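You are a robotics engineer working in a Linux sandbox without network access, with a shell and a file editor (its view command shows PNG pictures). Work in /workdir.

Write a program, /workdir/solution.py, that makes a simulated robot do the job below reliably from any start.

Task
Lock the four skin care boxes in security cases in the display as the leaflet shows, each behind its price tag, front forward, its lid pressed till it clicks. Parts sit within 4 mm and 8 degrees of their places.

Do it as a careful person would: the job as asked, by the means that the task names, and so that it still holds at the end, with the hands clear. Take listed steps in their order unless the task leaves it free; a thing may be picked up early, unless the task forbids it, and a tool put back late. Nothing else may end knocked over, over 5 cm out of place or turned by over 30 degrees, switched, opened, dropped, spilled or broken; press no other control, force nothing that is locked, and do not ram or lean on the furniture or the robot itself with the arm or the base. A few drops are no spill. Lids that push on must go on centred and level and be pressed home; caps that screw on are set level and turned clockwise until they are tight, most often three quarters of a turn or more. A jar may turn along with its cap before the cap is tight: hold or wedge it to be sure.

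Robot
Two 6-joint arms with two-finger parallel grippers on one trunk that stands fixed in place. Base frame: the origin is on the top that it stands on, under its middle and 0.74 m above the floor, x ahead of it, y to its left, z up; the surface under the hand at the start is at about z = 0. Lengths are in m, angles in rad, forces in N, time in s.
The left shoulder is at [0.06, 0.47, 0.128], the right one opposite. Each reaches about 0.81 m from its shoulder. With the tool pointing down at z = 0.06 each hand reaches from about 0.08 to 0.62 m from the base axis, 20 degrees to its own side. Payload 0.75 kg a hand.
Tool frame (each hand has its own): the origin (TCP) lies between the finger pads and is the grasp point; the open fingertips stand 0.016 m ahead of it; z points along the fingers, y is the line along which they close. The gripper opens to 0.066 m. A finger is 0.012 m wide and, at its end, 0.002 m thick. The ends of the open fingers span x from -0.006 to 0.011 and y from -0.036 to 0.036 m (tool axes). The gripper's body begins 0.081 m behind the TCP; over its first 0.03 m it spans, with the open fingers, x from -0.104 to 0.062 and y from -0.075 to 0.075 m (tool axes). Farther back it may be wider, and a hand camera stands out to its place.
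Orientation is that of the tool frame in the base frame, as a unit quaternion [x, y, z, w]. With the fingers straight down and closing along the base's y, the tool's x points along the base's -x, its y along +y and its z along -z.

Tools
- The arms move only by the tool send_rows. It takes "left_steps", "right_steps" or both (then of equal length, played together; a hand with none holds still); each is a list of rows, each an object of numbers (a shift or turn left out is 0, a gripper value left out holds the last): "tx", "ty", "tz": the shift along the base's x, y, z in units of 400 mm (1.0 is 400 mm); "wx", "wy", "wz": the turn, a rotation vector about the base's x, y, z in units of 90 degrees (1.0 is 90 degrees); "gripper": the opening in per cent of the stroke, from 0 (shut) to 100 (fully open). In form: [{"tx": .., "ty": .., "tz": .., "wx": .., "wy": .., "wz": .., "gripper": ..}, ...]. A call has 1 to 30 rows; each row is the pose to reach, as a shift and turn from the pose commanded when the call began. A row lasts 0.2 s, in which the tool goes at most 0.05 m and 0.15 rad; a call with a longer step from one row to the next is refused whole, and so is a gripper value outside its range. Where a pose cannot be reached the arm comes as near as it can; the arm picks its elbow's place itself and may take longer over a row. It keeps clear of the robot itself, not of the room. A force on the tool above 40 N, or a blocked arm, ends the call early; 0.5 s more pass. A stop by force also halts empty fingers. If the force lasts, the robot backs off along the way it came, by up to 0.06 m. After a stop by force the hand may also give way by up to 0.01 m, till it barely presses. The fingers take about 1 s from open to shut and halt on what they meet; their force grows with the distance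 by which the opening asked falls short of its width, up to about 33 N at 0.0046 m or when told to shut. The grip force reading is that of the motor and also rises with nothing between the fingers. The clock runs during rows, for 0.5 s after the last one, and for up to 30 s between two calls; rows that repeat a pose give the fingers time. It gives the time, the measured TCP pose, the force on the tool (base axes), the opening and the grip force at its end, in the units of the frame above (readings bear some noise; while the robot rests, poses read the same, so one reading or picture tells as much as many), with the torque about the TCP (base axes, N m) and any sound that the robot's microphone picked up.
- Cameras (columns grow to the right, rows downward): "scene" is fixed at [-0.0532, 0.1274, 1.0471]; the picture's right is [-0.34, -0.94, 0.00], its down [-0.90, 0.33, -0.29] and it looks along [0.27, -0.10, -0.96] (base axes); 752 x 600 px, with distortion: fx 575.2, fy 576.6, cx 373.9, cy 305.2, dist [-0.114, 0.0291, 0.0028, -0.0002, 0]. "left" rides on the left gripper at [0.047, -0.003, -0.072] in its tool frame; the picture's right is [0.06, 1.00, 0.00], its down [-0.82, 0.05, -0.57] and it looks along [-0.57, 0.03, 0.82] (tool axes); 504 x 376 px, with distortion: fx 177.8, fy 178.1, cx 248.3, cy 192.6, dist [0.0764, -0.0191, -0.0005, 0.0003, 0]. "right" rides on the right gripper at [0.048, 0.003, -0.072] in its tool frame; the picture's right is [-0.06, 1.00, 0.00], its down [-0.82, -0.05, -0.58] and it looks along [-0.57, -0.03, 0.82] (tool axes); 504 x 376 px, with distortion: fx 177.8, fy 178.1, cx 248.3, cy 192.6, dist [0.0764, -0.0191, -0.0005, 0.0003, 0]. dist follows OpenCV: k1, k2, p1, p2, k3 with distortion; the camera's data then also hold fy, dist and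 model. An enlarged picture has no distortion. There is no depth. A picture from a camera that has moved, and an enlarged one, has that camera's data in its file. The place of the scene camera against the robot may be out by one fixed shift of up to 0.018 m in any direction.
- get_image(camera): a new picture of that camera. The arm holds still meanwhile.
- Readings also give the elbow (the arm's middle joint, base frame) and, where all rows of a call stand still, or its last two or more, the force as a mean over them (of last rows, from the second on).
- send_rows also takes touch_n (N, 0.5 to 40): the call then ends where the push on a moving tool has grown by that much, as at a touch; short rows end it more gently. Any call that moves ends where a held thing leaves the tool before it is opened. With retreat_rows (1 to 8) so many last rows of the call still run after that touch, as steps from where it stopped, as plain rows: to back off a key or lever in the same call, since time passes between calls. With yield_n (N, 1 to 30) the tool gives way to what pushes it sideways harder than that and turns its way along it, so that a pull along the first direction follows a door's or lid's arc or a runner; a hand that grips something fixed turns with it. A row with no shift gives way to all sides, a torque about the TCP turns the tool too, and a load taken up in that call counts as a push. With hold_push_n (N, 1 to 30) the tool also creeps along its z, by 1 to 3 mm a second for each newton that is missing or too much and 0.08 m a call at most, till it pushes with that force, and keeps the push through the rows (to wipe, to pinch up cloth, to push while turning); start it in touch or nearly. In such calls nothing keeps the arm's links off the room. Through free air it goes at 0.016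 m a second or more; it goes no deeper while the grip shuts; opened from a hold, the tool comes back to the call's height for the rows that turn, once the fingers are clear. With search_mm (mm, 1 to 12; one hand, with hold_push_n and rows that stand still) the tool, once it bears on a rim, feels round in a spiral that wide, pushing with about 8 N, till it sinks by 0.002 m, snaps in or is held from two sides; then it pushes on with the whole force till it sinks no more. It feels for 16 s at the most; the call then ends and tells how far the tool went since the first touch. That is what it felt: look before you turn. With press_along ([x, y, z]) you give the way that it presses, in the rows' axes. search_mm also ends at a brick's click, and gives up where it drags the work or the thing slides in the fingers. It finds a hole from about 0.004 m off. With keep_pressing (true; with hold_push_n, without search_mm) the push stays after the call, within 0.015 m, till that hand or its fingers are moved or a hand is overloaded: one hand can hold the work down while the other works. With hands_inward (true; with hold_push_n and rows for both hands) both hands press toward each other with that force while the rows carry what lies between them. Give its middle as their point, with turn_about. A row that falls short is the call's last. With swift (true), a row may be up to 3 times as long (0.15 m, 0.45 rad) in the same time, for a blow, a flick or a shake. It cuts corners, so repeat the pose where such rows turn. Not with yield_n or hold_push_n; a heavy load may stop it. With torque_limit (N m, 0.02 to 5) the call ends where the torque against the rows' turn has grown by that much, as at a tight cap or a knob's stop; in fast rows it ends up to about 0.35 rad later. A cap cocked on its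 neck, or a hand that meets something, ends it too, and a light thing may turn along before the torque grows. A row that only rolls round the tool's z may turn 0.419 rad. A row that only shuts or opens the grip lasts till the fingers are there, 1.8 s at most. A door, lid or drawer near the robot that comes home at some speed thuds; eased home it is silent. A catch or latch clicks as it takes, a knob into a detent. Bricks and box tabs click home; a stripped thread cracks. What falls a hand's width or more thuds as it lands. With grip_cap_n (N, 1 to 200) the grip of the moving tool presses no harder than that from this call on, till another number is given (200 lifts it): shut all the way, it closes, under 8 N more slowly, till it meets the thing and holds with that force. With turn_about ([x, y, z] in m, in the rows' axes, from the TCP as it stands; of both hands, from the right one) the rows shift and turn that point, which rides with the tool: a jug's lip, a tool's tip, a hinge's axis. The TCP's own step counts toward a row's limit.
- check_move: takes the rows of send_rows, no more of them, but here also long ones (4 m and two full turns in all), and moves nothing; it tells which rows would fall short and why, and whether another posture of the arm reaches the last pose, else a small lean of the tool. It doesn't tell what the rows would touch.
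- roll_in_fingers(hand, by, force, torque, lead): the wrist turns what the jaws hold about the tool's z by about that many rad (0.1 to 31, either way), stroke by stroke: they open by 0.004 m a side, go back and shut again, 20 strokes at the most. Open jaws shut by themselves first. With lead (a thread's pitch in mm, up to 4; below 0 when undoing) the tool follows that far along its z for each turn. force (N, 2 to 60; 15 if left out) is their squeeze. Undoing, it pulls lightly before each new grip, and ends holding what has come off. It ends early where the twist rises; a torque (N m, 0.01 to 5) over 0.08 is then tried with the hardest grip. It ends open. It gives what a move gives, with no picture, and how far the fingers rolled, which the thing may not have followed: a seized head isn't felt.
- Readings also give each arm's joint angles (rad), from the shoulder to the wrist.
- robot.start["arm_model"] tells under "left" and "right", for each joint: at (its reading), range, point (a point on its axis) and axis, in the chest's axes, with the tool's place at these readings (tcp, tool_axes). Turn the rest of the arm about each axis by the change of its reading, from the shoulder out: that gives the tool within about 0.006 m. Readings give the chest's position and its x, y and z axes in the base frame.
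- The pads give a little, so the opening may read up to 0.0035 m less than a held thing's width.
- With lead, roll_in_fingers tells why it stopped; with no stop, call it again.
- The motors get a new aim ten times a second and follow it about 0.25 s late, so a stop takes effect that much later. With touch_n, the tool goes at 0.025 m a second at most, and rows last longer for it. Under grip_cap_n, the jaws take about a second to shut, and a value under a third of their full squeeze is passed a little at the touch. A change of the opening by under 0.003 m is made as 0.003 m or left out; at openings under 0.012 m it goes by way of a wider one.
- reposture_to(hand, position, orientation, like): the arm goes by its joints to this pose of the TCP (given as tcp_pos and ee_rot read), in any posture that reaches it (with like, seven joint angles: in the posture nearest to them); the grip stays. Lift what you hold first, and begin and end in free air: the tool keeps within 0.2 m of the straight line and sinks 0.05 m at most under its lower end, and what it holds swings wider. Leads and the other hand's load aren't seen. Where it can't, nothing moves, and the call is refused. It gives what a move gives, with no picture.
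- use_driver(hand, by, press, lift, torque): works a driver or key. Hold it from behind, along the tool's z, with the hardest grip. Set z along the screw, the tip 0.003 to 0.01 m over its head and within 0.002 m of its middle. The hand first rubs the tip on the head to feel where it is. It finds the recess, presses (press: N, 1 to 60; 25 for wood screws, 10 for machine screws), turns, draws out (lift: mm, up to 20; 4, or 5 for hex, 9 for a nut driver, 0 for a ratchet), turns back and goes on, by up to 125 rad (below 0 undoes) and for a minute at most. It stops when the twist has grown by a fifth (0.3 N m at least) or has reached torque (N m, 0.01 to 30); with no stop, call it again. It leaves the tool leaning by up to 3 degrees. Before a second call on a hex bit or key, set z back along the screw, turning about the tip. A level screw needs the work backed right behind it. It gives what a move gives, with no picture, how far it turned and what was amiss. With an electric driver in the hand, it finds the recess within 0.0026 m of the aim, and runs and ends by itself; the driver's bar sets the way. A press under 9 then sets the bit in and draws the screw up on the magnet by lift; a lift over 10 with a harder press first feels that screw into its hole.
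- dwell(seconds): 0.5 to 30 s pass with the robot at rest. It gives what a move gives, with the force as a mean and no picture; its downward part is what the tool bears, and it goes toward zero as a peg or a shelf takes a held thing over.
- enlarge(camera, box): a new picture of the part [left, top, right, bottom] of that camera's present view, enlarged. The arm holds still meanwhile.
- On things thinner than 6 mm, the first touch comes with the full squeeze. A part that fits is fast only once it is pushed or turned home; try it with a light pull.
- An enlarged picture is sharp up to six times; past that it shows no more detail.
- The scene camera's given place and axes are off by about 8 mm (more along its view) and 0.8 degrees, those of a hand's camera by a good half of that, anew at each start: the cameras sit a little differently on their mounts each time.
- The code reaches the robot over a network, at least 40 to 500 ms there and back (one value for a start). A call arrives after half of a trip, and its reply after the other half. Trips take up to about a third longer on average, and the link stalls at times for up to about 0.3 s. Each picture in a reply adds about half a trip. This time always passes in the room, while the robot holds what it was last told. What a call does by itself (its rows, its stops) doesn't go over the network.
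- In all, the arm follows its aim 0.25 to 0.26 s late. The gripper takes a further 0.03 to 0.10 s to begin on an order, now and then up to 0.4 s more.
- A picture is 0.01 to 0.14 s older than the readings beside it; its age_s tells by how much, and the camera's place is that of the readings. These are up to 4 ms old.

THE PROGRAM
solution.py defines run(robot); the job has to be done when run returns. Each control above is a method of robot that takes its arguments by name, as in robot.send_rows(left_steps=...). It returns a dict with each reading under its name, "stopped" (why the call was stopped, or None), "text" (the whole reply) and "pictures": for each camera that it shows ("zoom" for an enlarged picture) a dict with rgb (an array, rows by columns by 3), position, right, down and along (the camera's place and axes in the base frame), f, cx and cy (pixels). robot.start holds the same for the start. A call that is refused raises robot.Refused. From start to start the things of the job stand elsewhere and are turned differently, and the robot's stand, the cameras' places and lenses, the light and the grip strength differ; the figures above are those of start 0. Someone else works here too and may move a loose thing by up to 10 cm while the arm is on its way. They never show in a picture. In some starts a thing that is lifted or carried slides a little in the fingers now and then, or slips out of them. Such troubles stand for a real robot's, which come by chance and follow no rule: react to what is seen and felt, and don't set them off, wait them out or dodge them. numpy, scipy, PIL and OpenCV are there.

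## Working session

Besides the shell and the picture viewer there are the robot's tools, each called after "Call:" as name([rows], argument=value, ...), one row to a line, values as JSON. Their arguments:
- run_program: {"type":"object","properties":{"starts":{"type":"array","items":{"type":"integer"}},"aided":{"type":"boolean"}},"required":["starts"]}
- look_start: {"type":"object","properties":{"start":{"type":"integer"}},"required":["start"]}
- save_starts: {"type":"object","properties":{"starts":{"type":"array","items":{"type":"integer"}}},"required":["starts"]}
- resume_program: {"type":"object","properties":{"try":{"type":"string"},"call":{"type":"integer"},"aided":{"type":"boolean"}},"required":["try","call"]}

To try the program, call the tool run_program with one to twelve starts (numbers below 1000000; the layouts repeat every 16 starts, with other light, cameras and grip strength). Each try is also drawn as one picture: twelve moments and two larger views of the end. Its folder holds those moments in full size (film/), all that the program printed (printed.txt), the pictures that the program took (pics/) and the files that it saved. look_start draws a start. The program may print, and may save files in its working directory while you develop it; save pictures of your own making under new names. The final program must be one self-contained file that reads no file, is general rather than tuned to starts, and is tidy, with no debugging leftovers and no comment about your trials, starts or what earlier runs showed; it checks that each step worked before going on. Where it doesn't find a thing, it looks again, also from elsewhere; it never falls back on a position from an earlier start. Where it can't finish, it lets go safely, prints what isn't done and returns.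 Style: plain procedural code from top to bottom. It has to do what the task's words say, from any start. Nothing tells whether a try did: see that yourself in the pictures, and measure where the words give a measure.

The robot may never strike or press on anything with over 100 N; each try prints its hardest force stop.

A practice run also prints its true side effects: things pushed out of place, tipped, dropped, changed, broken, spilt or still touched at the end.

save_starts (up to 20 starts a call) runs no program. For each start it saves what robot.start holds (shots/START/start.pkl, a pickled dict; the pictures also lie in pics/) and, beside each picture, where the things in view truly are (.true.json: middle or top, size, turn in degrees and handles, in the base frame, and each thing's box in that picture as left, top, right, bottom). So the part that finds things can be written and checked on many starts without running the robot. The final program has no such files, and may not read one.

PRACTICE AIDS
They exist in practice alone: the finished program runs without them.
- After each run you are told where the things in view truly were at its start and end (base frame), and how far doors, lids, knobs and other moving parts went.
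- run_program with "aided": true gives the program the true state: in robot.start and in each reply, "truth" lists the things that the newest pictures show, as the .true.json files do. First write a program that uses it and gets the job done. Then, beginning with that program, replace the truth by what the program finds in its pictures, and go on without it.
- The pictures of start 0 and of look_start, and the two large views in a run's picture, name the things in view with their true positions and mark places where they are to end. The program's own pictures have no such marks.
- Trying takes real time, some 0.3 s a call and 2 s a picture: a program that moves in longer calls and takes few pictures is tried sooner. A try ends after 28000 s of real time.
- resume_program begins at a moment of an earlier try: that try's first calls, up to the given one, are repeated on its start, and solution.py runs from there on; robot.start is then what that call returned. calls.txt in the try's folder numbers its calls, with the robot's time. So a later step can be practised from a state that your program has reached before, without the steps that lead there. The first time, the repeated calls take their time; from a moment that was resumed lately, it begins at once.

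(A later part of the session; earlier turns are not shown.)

View /workdir/view/m0.png

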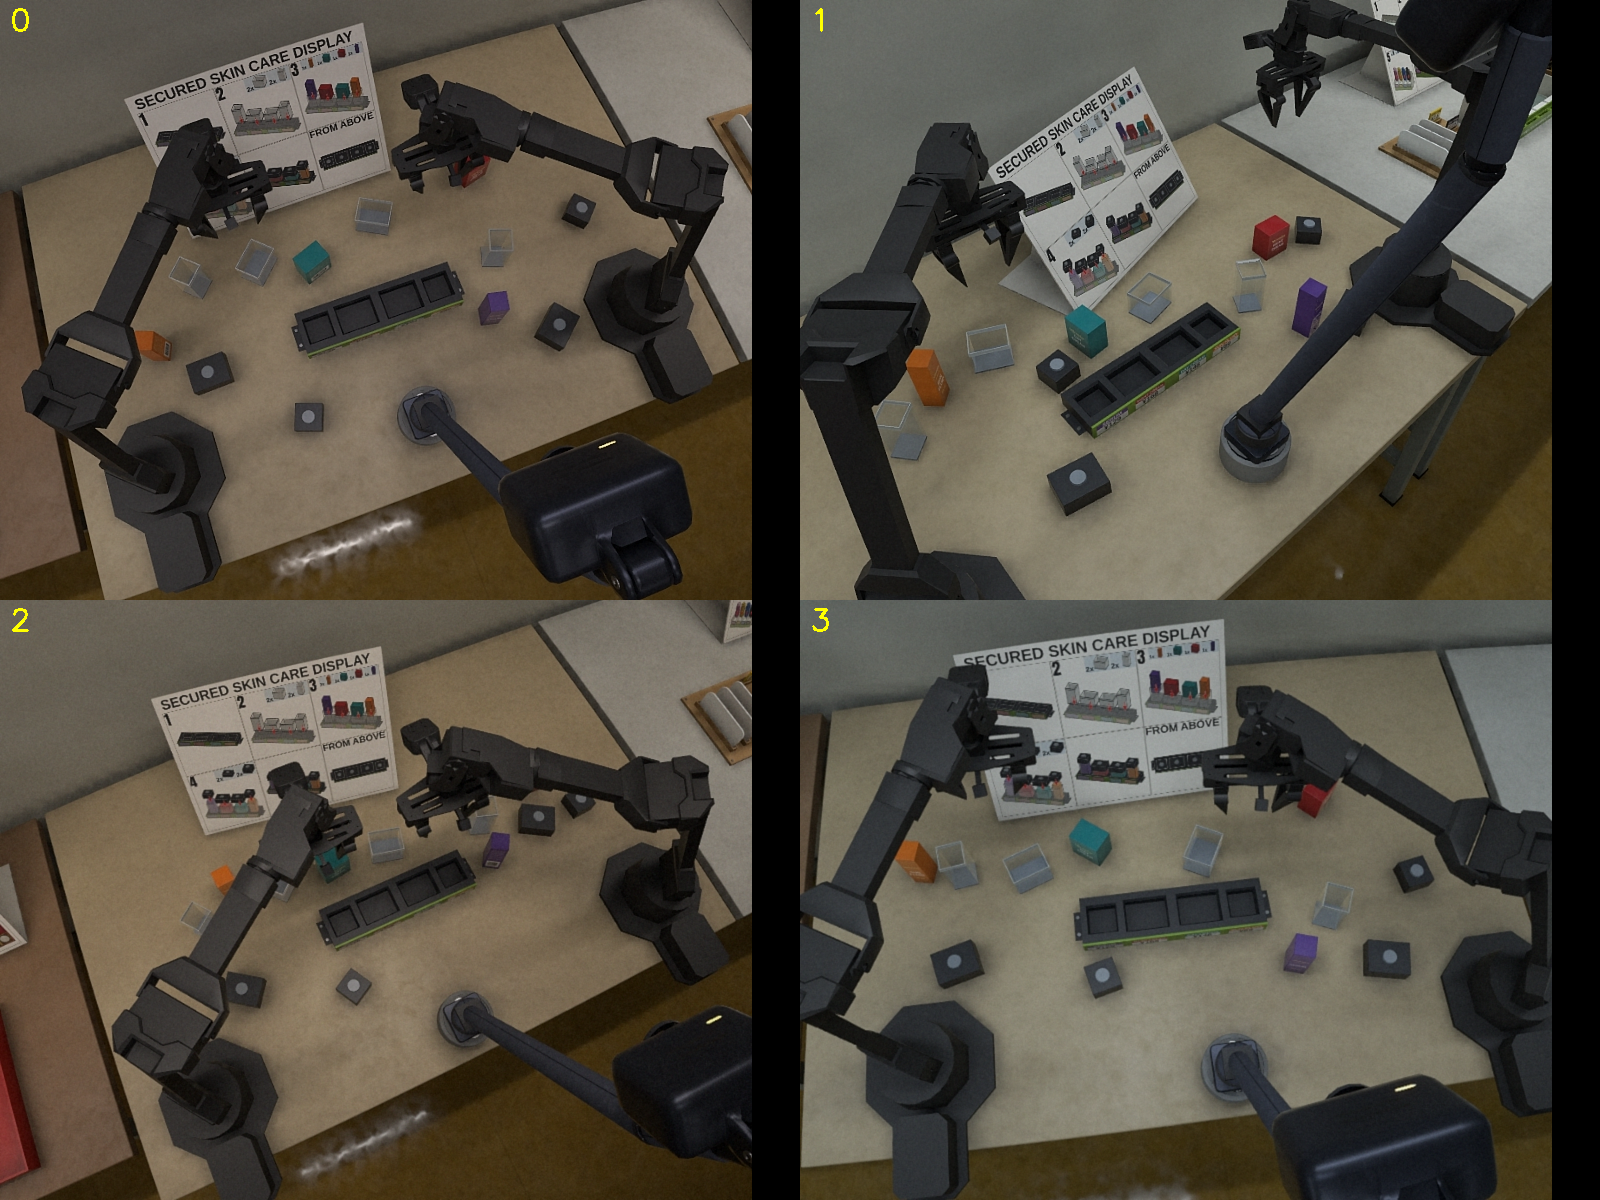

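View /workdir/view/m1.png

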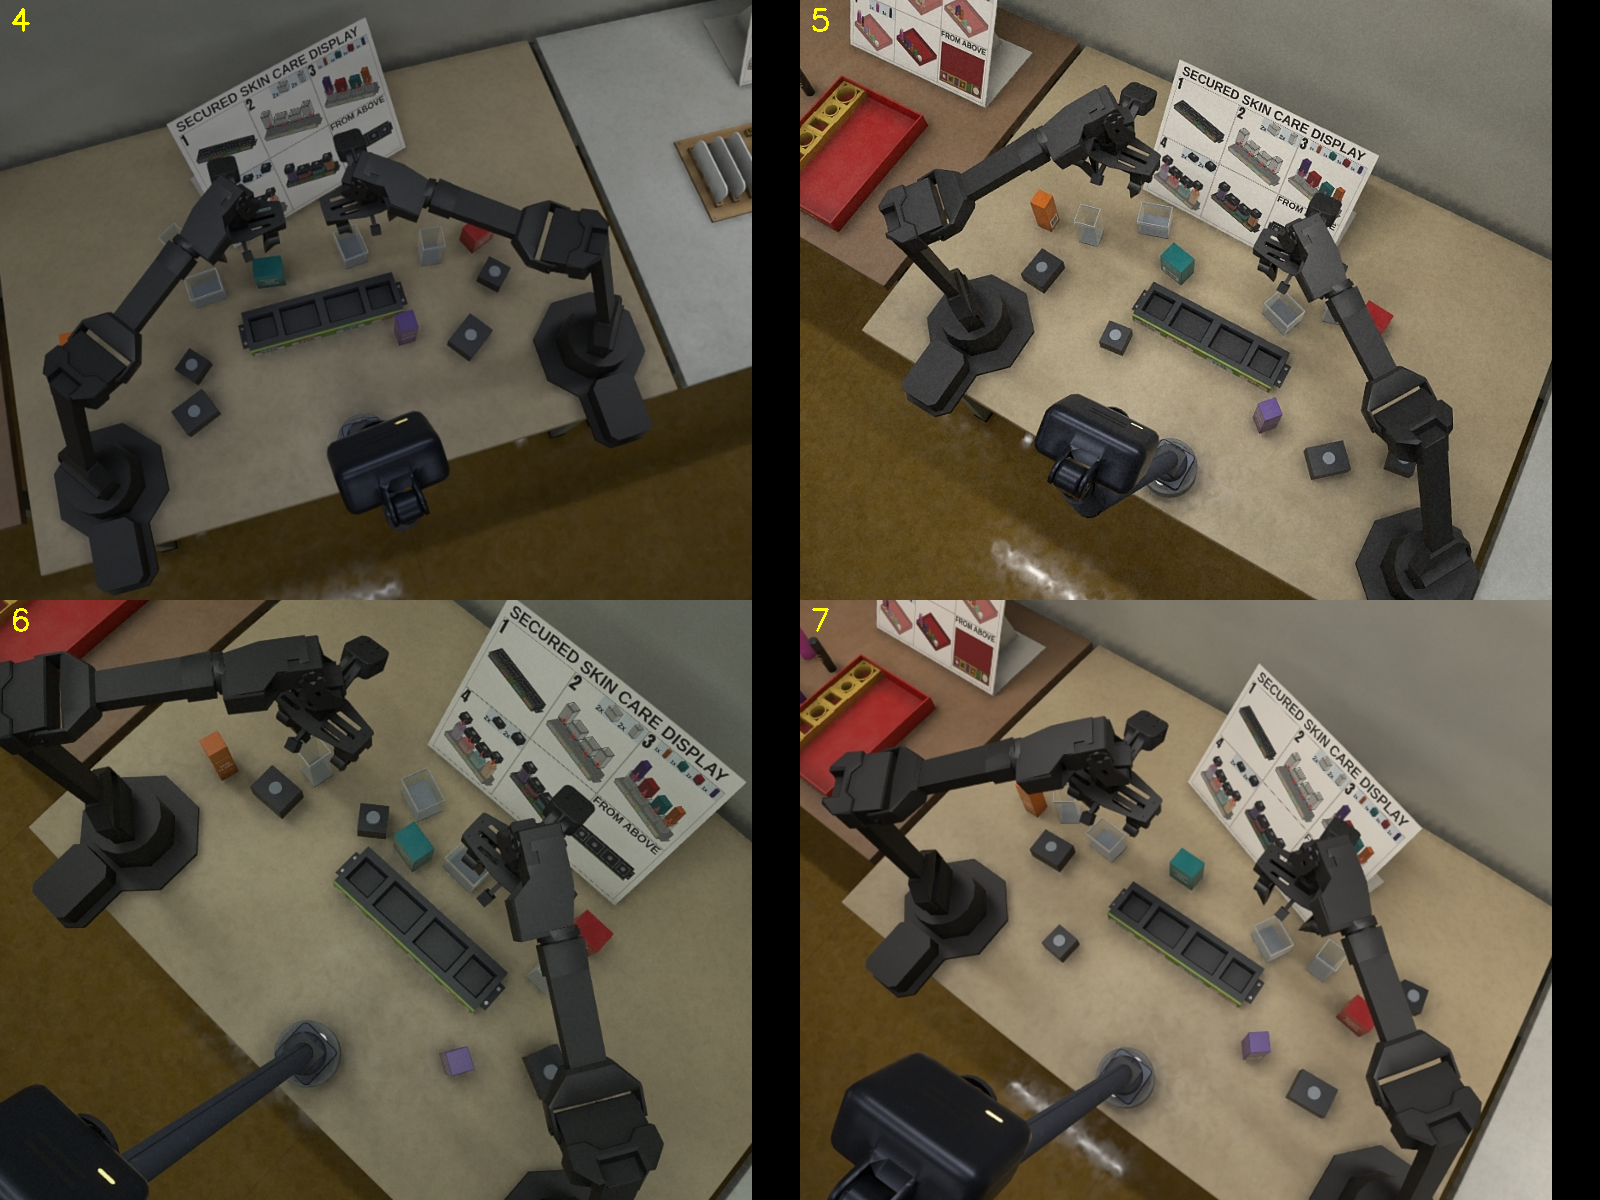

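View /workdir/view/m2.png

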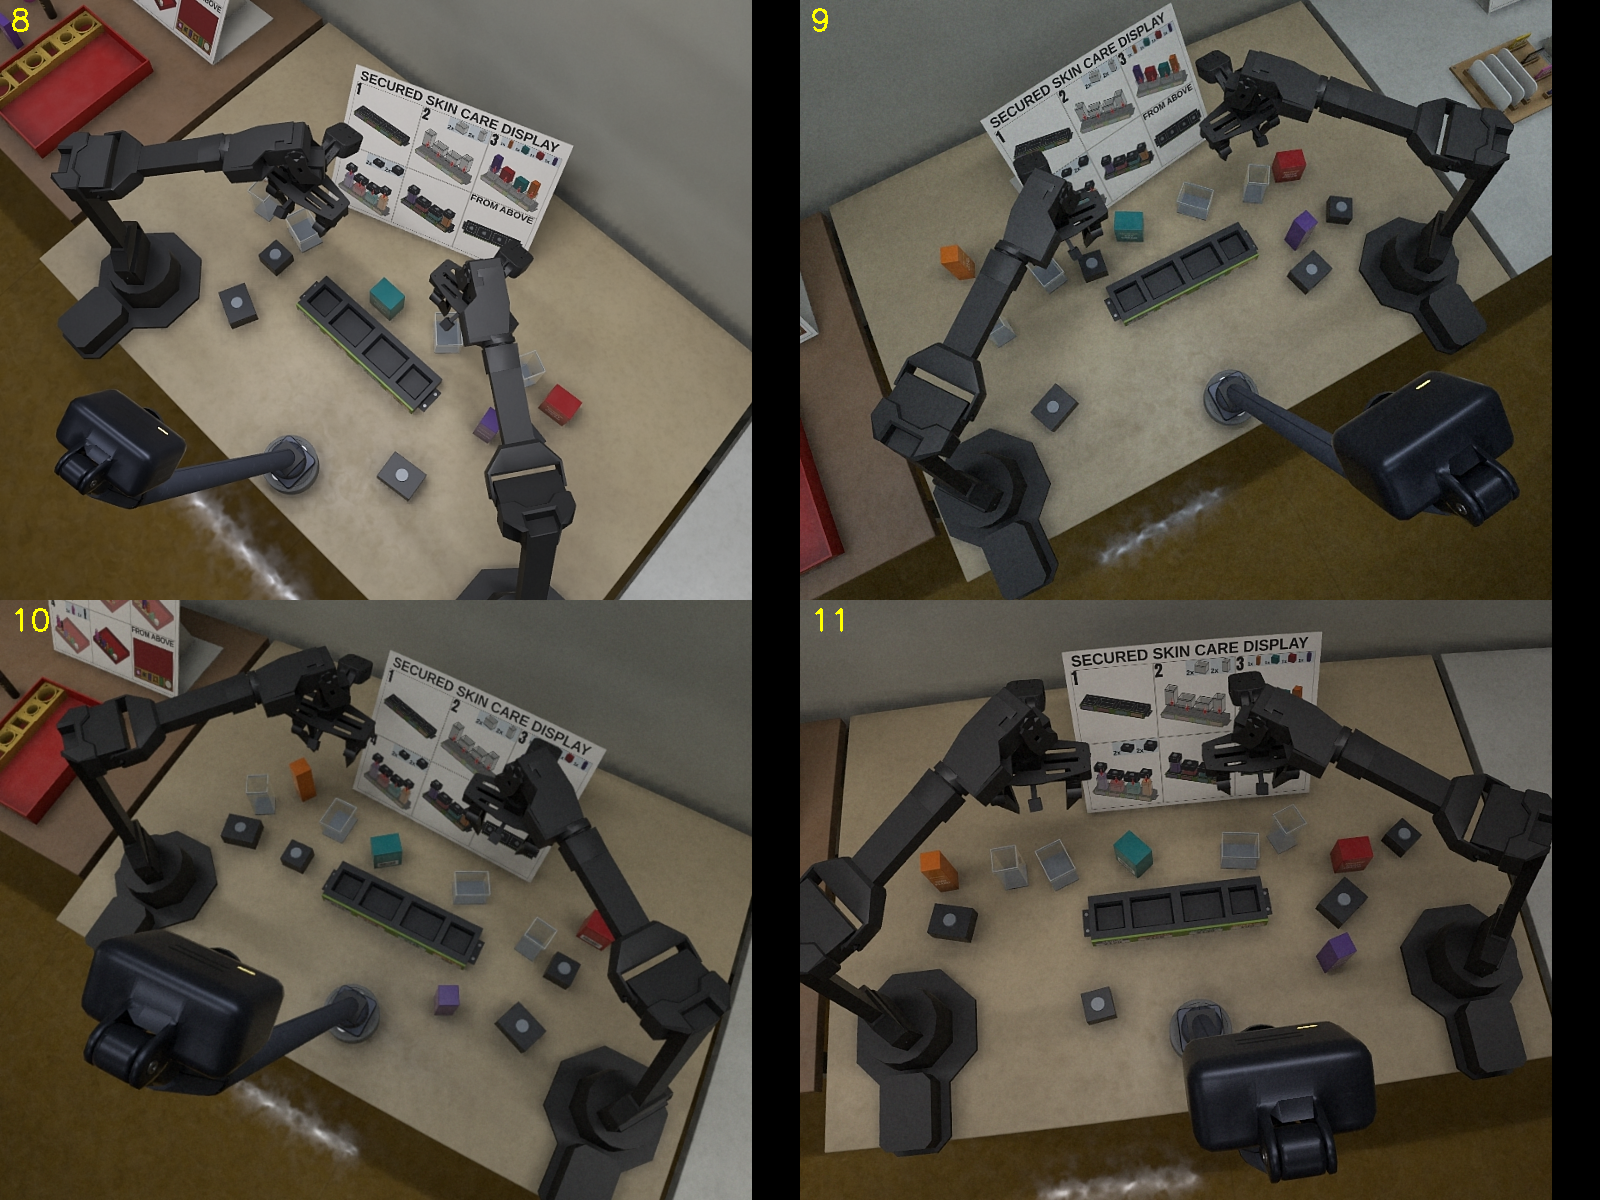

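View /workdir/view/m3.png

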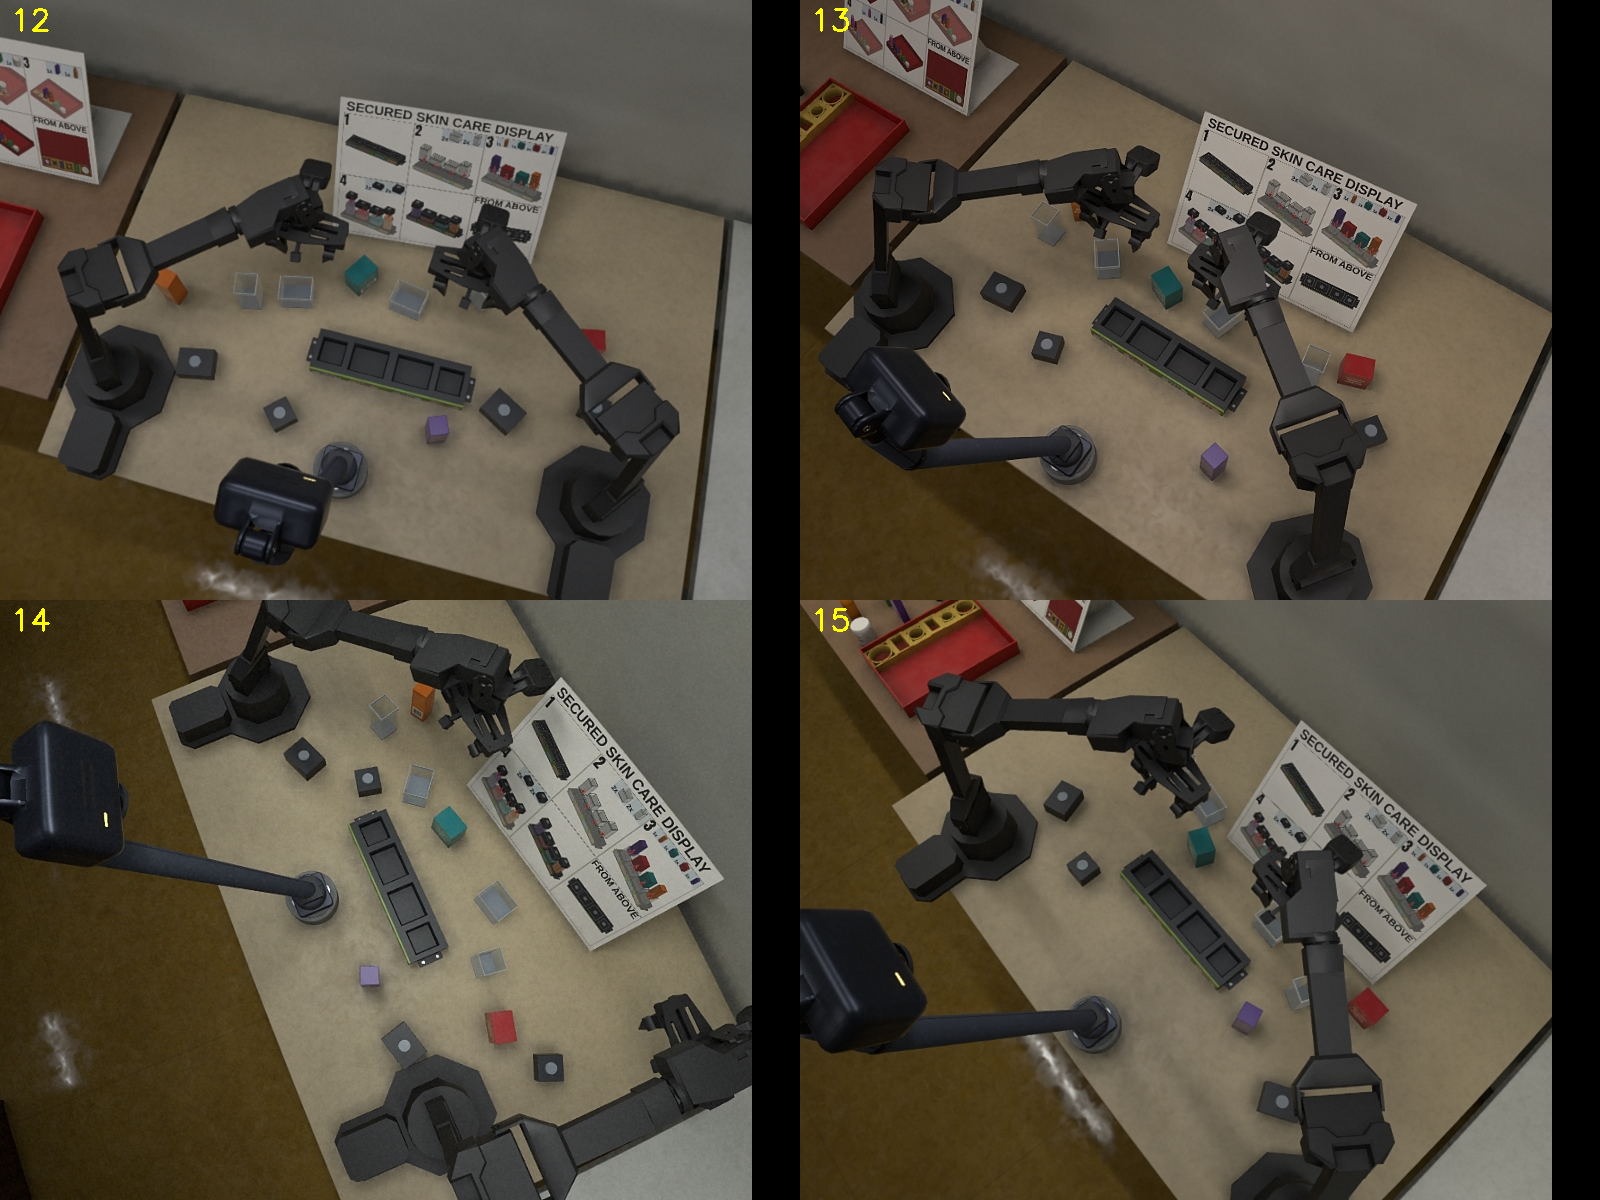

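```bash
cd /workdir; cat > dev/tr.py <<'E'
import json,glob
for s in range(16):
    T={}
    for c in ['scene','left','right']:
        for t in json.load(open(f'shots/{s}/pics/000_{c}.true.json'))['things']:
            T[(t['name'],tuple(t['centre']))]=t
    print(s,'; '.join(f"{k[0].replace('security ','').replace(' box','').replace('lock ','').replace(' cream','').replace(' fluid','')} {k[1][0]:.2f},{k[1][1]:.2f},{t['yaw']:.0f}" for k,t in sorted(T.items()) if abs(k[1][1])<0.65))
E
python3 dev/tr.py
```

```text
0 day 0.34,0.10,111; night 0.42,-0.26,-73; case leaflet 0.58,0.10,-89; serum 0.14,-0.18,-103; sun 0.28,0.42,160; tall lid 0.07,0.19,-19; tall lid 0.27,-0.43,-136; tall case 0.24,-0.23,-109; tall case 0.38,0.32,-42; wide lid 0.07,-0.29,-51; wide lid 0.20,0.34,-88; wide case 0.37,0.20,-44; wide case 0.39,-0.04,-119
1 day 0.33,0.06,-172; night 0.30,-0.35,-92; case leaflet 0.54,-0.13,-71; serum 0.12,-0.24,-80; sun 0.40,0.31,-42; tall lid 0.28,-0.44,43; tall lid 0.30,0.14,-81; tall case 0.22,-0.21,-120; tall case 0.34,0.38,133; wide lid 0.08,-0.33,-71; wide lid 0.12,0.23,-99; wide case 0.33,-0.07,-75; wide case 0.41,0.20,-114
2 day 0.38,0.10,-82; night 0.38,-0.35,-91; case leaflet 0.62,0.09,-100; serum 0.26,-0.20,58; sun 0.42,0.30,-85; tall lid 0.14,0.16,119; tall lid 0.30,-0.43,-86; tall case 0.34,-0.22,-109; tall case 0.37,0.37,-52; wide lid 0.22,0.35,-125; wide lid 0.30,-0.33,-121; wide case 0.37,-0.01,-104; wide case 0.39,0.22,42
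3 day 0.40,0.18,-128; night 0.45,-0.22,-44; case leaflet 0.58,0.14,-88; serum 0.16,-0.13,-108; sun 0.40,0.48,-102; tall lid 0.17,0.18,-76; tall lid 0.28,-0.36,-80; tall case 0.23,-0.20,-113; tall case 0.38,0.41,-82; wide lid 0.14,-0.28,-102; wide lid 0.22,0.42,-75; wide case 0.36,-0.00,-28; wide case 0.37,0.29,111
4 day 0.37,0.09,-98; night 0.34,-0.33,-67; case leaflet 0.61,-0.03,-72; serum 0.18,-0.13,-88; sun 0.31,0.47,-92; tall lid 0.23,0.27,-48; tall lid 0.25,-0.34,44; tall case 0.33,-0.23,-97; tall case 0.47,0.25,-58; wide lid 0.14,-0.25,-55; wide lid 0.14,0.29,-67; wide case 0.37,0.22,-86; wide case 0.38,-0.08,6
5 day 0.36,0.19,77; night 0.44,-0.20,-96; case leaflet 0.58,0.14,-92; serum 0.17,-0.11,-131; sun 0.32,0.48,-177; tall lid 0.17,0.22,-83; tall lid 0.22,-0.36,-82; tall case 0.34,0.39,-76; tall case 0.43,-0.13,-75; wide lid 0.16,-0.24,-49; wide lid 0.22,0.42,176; wide case 0.37,-0.04,-109; wide case 0.43,0.28,-72
6 day 0.35,0.11,-102; night 0.44,-0.19,-91; case leaflet 0.61,0.01,-90; serum 0.15,-0.17,-121; sun 0.24,0.45,-14; tall lid 0.34,0.19,-53; tall case 0.35,-0.19,-92; tall case 0.35,0.33,-100; wide lid 0.23,-0.29,-115; wide lid 0.27,0.34,-89; wide case 0.39,0.02,-94; wide case 0.43,0.16,-111
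7 day 0.38,0.14,-91; night 0.33,-0.28,-97; case leaflet 0.59,0.03,-109; serum 0.17,-0.15,128; sun 0.33,0.49,-89; tall lid 0.12,0.25,-94; tall lid 0.42,-0.35,-81; tall case 0.36,0.42,-54; tall case 0.38,-0.18,-94; wide lid 0.17,-0.28,-86; wide lid 0.27,0.39,-87; wide case 0.35,0.31,-94; wide case 0.36,-0.07,-119
8 day 0.35,0.09,-91; night 0.42,-0.28,-86; case leaflet 0.59,0.17,-71; serum 0.29,-0.21,-82; sun 0.40,0.47,128; tall lid 0.27,0.32,-91; tall lid 0.33,-0.28,-100; tall case 0.33,0.41,-83; tall case 0.42,-0.20,154; wide lid 0.12,-0.16,-84; wide lid 0.14,0.29,66; wide case 0.34,0.32,-106; wide case 0.38,-0.04,44
9 day 0.40,0.01,-119; night 0.37,-0.35,-108; case leaflet 0.58,-0.03,-79; serum 0.22,-0.28,-78; sun 0.48,0.35,-19; tall lid 0.23,-0.40,-34; tall lid 0.36,0.11,-98; tall case 0.32,0.34,-83; tall case 0.35,-0.26,-123; wide lid 0.14,0.30,-67; wide lid 0.14,-0.27,-76; wide case 0.39,-0.14,45; wide case 0.39,0.20,12
10 day 0.31,0.09,128; night 0.35,-0.34,85; case leaflet 0.50,0.02,-94; serum 0.09,-0.14,-152; sun 0.37,0.32,-123; tall lid 0.23,0.25,-89; tall lid 0.25,-0.30,-4; tall case 0.27,-0.23,-100; tall case 0.30,0.38,-60; wide lid 0.12,-0.28,-112; wide lid 0.22,0.38,-76; wide case 0.32,-0.09,-61; wide case 0.33,0.21,-1
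11 day 0.32,0.07,39; night 0.27,-0.31,-90; case leaflet 0.52,-0.06,-91; serum 0.09,-0.24,-74; sun 0.32,0.41,-87; tall lid 0.06,0.16,98; tall lid 0.30,-0.42,-144; tall case 0.32,0.29,-87; tall case 0.33,-0.20,-68; wide lid 0.19,-0.28,-53; wide lid 0.24,0.40,-105; wide case 0.31,-0.11,-99; wide case 0.32,0.21,22
12 day 0.38,0.06,149; night 0.35,-0.40,-79; case leaflet 0.58,-0.05,-86; serum 0.11,-0.15,-68; sun 0.25,0.42,-102; tall lid 0.07,0.14,43; tall lid 0.23,-0.44,76; tall case 0.29,0.27,-78; tall case 0.41,-0.18,-130; wide lid 0.12,0.33,-79; wide lid 0.18,-0.27,-120; wide case 0.32,0.18,-78; wide case 0.35,-0.04,-99
13 day 0.38,0.04,-115; night 0.43,-0.36,-71; case leaflet 0.59,-0.10,-86; serum 0.13,-0.23,-105; sun 0.44,0.29,-54; tall lid 0.15,0.16,-71; tall lid 0.34,-0.44,-129; tall case 0.36,0.32,-88; tall case 0.38,-0.29,-81; wide lid 0.19,0.31,-83; wide lid 0.25,-0.40,-119; wide case 0.37,0.17,38; wide case 0.39,-0.09,-17
14 day 0.30,0.02,-75; night 0.23,-0.37,-106; case leaflet 0.52,-0.09,-79; serum 0.04,-0.19,-111; sun 0.37,0.29,120; tall lid 0.20,0.18,-103; tall lid 0.28,-0.47,-113; tall case 0.26,-0.25,-98; tall case 0.28,0.29,-75; wide lid 0.05,-0.33,-76; wide lid 0.10,0.29,-70; wide case 0.28,0.13,52; wide case 0.32,-0.15,-77
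15 day 0.38,0.15,-111; night 0.41,-0.30,-90; case leaflet 0.55,-0.06,-88; serum 0.22,-0.17,-69; sun 0.45,0.47,-52; tall lid 0.17,0.27,-89; tall case 0.33,-0.20,-112; tall case 0.47,0.30,-45; wide lid 0.17,-0.32,-57; wide lid 0.23,0.43,-160; wide case 0.39,-0.07,-93; wide case 0.46,0.22,-100
```

```bash
cd /workdir; cat > solution.py <<'E'
import numpy as np, cv2
def run(robot):
    boxes={'leaf':[980-800,60,400,320],'tray':[250,290,450,450],'tags1':[280,380,370,450],'tags2':[350,320,450,400],'b1':[250,290,330,370],'b2':[440,200,540,340],'b3':[80,330,230,470],'l':[240,440,320,520],'l2':[280,110,400,220], 'l3':[220,200,340,310]}
    for k,b in boxes.items():
        r=robot.enlarge(camera='scene',box=b)
        p=r['pictures']['zoom']
        print(k,{a:(v if a!='rgb' else v.shape) for a,v in p.items()})
        print(r['text'])
        cv2.imwrite(f'z_{k}.png',p['rgb'][:,:,::-1])
    print(robot.start.get('truth'))
    print([a for a in dir(robot) if not a.startswith('_')])
E
```

```text
(no output)
```

Call:
run_program(starts=[1], aided=true)

```text
start 1: the program ran to its end; ended at 1 s after 10 calls; force stops 0; side effects: none; picture: runs/003_start1/film.png
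truly, at the start (base frame, m): tall security case middle [0.339, 0.383, 0.043], turned 133.0 degrees; serum box middle [0.115, -0.245, 0.049], turned -80.0 degrees; wide security case middle [0.407, 0.199, 0.025], turned -114.0 degrees; night cream box middle [0.299, -0.35, 0.031], turned -92.0 degrees; wide security case middle [0.328, -0.074, 0.025], turned -75.0 degrees; day cream box middle [0.33, 0.059, 0.031], turned -172.0 degrees; tall security case middle [0.223, -0.211, 0.043], turned -120.0 degrees; sun fluid box middle [0.395, 0.309, 0.049], turned -42.0 degrees; tall lock lid middle [0.302, 0.136, 0.017], turned -81.0 degrees; wide lock lid middle [0.117, 0.225, 0.017], turned -99.0 degrees; wide lock lid middle [0.077, -0.326, 0.017], turned -71.0 degrees; tall lock lid middle [0.279, -0.44, 0.017], turned 43.0 degrees; security case leaflet middle [0.537, -0.127, 0.133], turned -71.0 degrees; shelf divider middle [0.285, -0.85, 0.037], turned -90.0 degrees
truly, at the end (base frame, m): tall security case middle [0.339, 0.383, 0.043], turned 133.0 degrees; serum box middle [0.115, -0.245, 0.049], turned -80.0 degrees; wide security case middle [0.407, 0.199, 0.025], turned -114.0 degrees; night cream box middle [0.299, -0.35, 0.031], turned -92.0 degrees; wide security case middle [0.328, -0.074, 0.025], turned -75.0 degrees; day cream box middle [0.33, 0.059, 0.031], turned -172.0 degrees; tall security case middle [0.223, -0.211, 0.043], turned -120.0 degrees; sun fluid box middle [0.395, 0.309, 0.049], turned -42.0 degrees; tall lock lid middle [0.302, 0.136, 0.017], turned -81.0 degrees; wide lock lid middle [0.117, 0.225, 0.017], turned -99.0 degrees; wide lock lid middle [0.077, -0.326, 0.017], turned -71.0 degrees; tall lock lid middle [0.279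, -0.44, 0.017], turned 43.0 degrees; security case leaflet middle [0.537, -0.127, 0.133], turned -71.0 degrees; shelf divider middle [0.285, -0.85, 0.037], turned -90.0 degrees
79]), 'f': 3419.8, 'cx': 559.1, 'cy': 1052.6, 'age_s': 0.03, 'rgb': (599, 752, 3)}
5.32 times; it has an f, cx and cy of its own
l3 {'position': array([-0.2974,  0.4296,  0.8088]), 'right': array([-0.6483, -0.7614,  0.    ]), 'down': array([-0.539 ,  0.4589, -0.7063]), 'along': array([ 0.5378, -0.4579, -0.7079]), 'f': 3468.2, 'cx': 887.1, 'cy': 573.1, 'age_s': 0.05, 'rgb': (599, 752, 3)}
5.40 times; it has an f, cx and cy of its own
[{'name': 'tall security case', 'centre': [0.339, 0.383, 0.043], 'size': [0.042, 0.042, 0.086], 'yaw': 133.0, 'tilt': 0, 'foot_top_z': [0.0, 0.086]}, {'name': 'serum box', 'centre': [0.115, -0.245, 0.049], 'size': [0.034, 0.034, 0.098], 'yaw': -80.0, 'tilt': 0, 'foot_top_z': [0.0, 0.098]}, {'name': 'wide security case', 'centre': [0.407, 0.199, 0.025], 'size': [0.064, 0.048, 0.05], 'yaw': -114.0, 'tilt': 0, 'foot_top_z': [0.0, 0.05]}, {'name': 'night cream box', 'centre': [0.299, -0.35, 0.031], 'size': [0.056, 0.04, 0.062], 'yaw': -92.0, 'tilt': 0, 'foot_top_z': [0.0, 0.062]}, {'name': 'wide security case', 'centre': [0.328, -0.074, 0.025], 'size': [0.064, 0.048, 0.05], 'yaw': -75.0, 'tilt': 0, 'foot_top_z': [0.0, 0.05]}, {'name': 'day cream box', 'centre': [0.33, 0.059, 0.031], 'size': [0.056, 0.04, 0.062], 'yaw': -172.0, 'tilt': 0, 'foot_top_z': [0.0, 0.062]}, {'name': 'tall security case', 'centre': [0.223, -0.211, 0.043], 'size': [0.042, 0.042, 0.086], 'yaw': -120.0, 'tilt': 0, 'foot_top_z': [0.0, 0.086]}, {'name': 'sun fluid box', 'centre': [0.395, 0.309, 0.049], 'size': [0.034, 0.034, 0.098], 'yaw': -42.0, 'tilt': 0, 'foot_top_z': [0.0, 0.098]}, {'name': 'tall lock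 lid', 'centre': [0.302, 0.136, 0.017], 'size': [0.048, 0.048, 0.034], 'yaw': -81.0, 'tilt': 0, 'foot_top_z': [0.0, 0.034]}, {'name': 'wide lock lid', 'centre': [0.117, 0.225, 0.017], 'size': [0.07, 0.054, 0.034], 'yaw': -99.0, 'tilt': 0, 'foot_top_z': [0.0, 0.034]}, {'name': 'wide lock lid', 'centre': [0.077, -0.326, 0.017], 'size': [0.07, 0.054, 0.034], 'yaw': -71.0, 'tilt': 0, 'foot_top_z': [0.0, 0.034]}, {'name': 'tall lock lid', 'centre': [0.279, -0.44, 0.017], 'size': [0.048, 0.048, 0.034], 'yaw': 43.0, 'tilt': 0, 'foot_top_z': [0.0, 0.034]}, {'name': 'security case leaflet', 'centre': [0.537, -0.127, 0.133], 'size': [0.42, 0.193, 0.265], 'yaw': -71.0, 'tilt': 0, 'foot_top_z': [0.0, 0.265]}, {'name': 'shelf divider', 'centre': [0.285, -0.85, 0.037], 'size': [0.004, 0.133, 0.058], 'yaw': -90.0, 'tilt': 0, 'foot_top_z': [0.008, 0.066]}]
['Refused', 'start']
```

```bash
cd /workdir; ls -R runs/003_start1 | head -50; cat runs/003_start1/calls.txt | head
```

```text
runs/003_start1:
calls.txt
film
film.png
pics
printed.txt
solution.py
z_b1.png
z_b2.png
z_b3.png
z_l.png
z_l2.png
z_l3.png
z_leaf.png
z_tags1.png
z_tags2.png
z_tray.png

runs/003_start1/film:
00_0s.png
01_0s.png
02_0s.png
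03_0s.png
04_0s.png
05_0s.png
06_1s.png
07_1s.png
08_1s.png
09_1s.png
10_1s.png
11_1s.png

runs/003_start1/pics:
000_left.json
000_left.png
000_right.json
000_right.png
000_scene.json
000_scene.png
001_zoom.json
001_zoom.png
002_zoom.json
002_zoom.png
003_zoom.json
003_zoom.png
004_zoom.json
004_zoom.png
005_zoom.json
005_zoom.png
006_zoom.json
1 0.1 s enlarge
2 0.2 s enlarge
3 0.3 s enlarge
4 0.4 s enlarge
5 0.5 s enlarge
6 0.6 s enlarge
7 0.7 s enlarge
8 0.8 s enlarge
9 1.0 s enlarge
10 1.1 s enlarge
```

View /workdir/runs/003_start1/film.png

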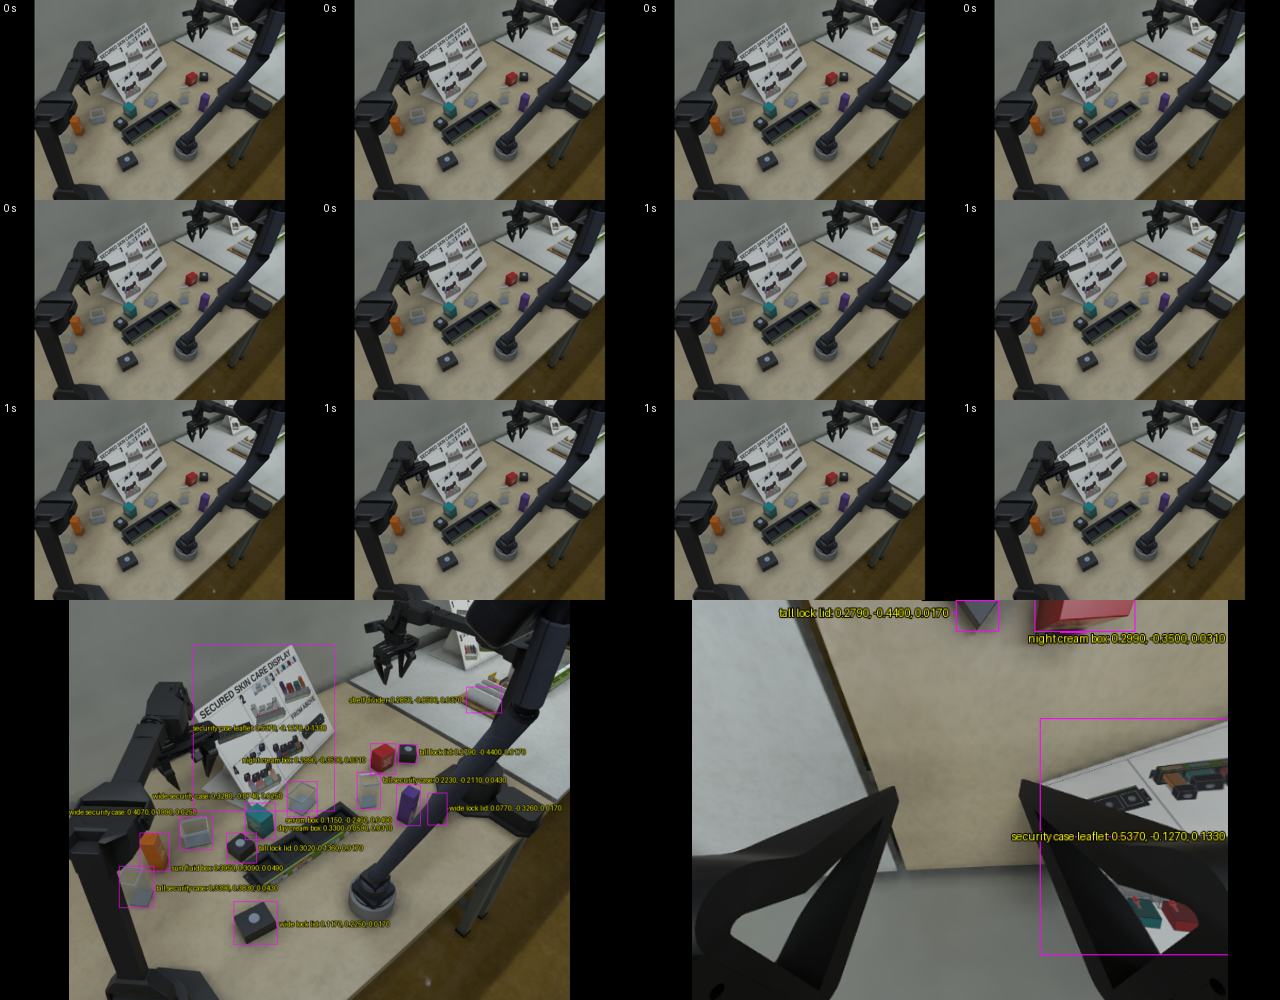

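```bash
cd /workdir; cat > dev/cat.py <<'E'
import sys, cv2, numpy as np
# cat.py out cols scale files...
out,cols,sc=sys.argv[1],int(sys.argv[2]),float(sys.argv[3])
ims=[cv2.imread(f) for f in sys.argv[4:]]
ims=[cv2.resize(i,None,fx=sc,fy=sc,interpolation=cv2.INTER_AREA if sc<1 else cv2.INTER_CUBIC) for i in ims]
h=max(i.shape[0] for i in ims); w=max(i.shape[1] for i in ims)
rows=(len(ims)+cols-1)//cols
c=np.zeros((rows*h,cols*w,3),np.uint8)
for k,i in enumerate(ims):
    y,x=(k//cols)*h,(k%cols)*w
    c[y:y+i.shape[0],x:x+i.shape[1]]=i
    cv2.putText(c,sys.argv[4+k].split('/')[-1][:-4],(x+4,y+14),0,0.45,(0,255,255),1)
cv2.imwrite(out,c)
E
cd runs/003_start1; python3 ../../dev/cat.py ../../view/a.png 2 1 z_leaf.png z_tray.png z_tags1.png z_tags2.png;  python3 ../../dev/cat.py ../../view/b.png 2 1 z_b1.png z_b2.png z_b3.png z_l.png
```

```text
(no output)
```

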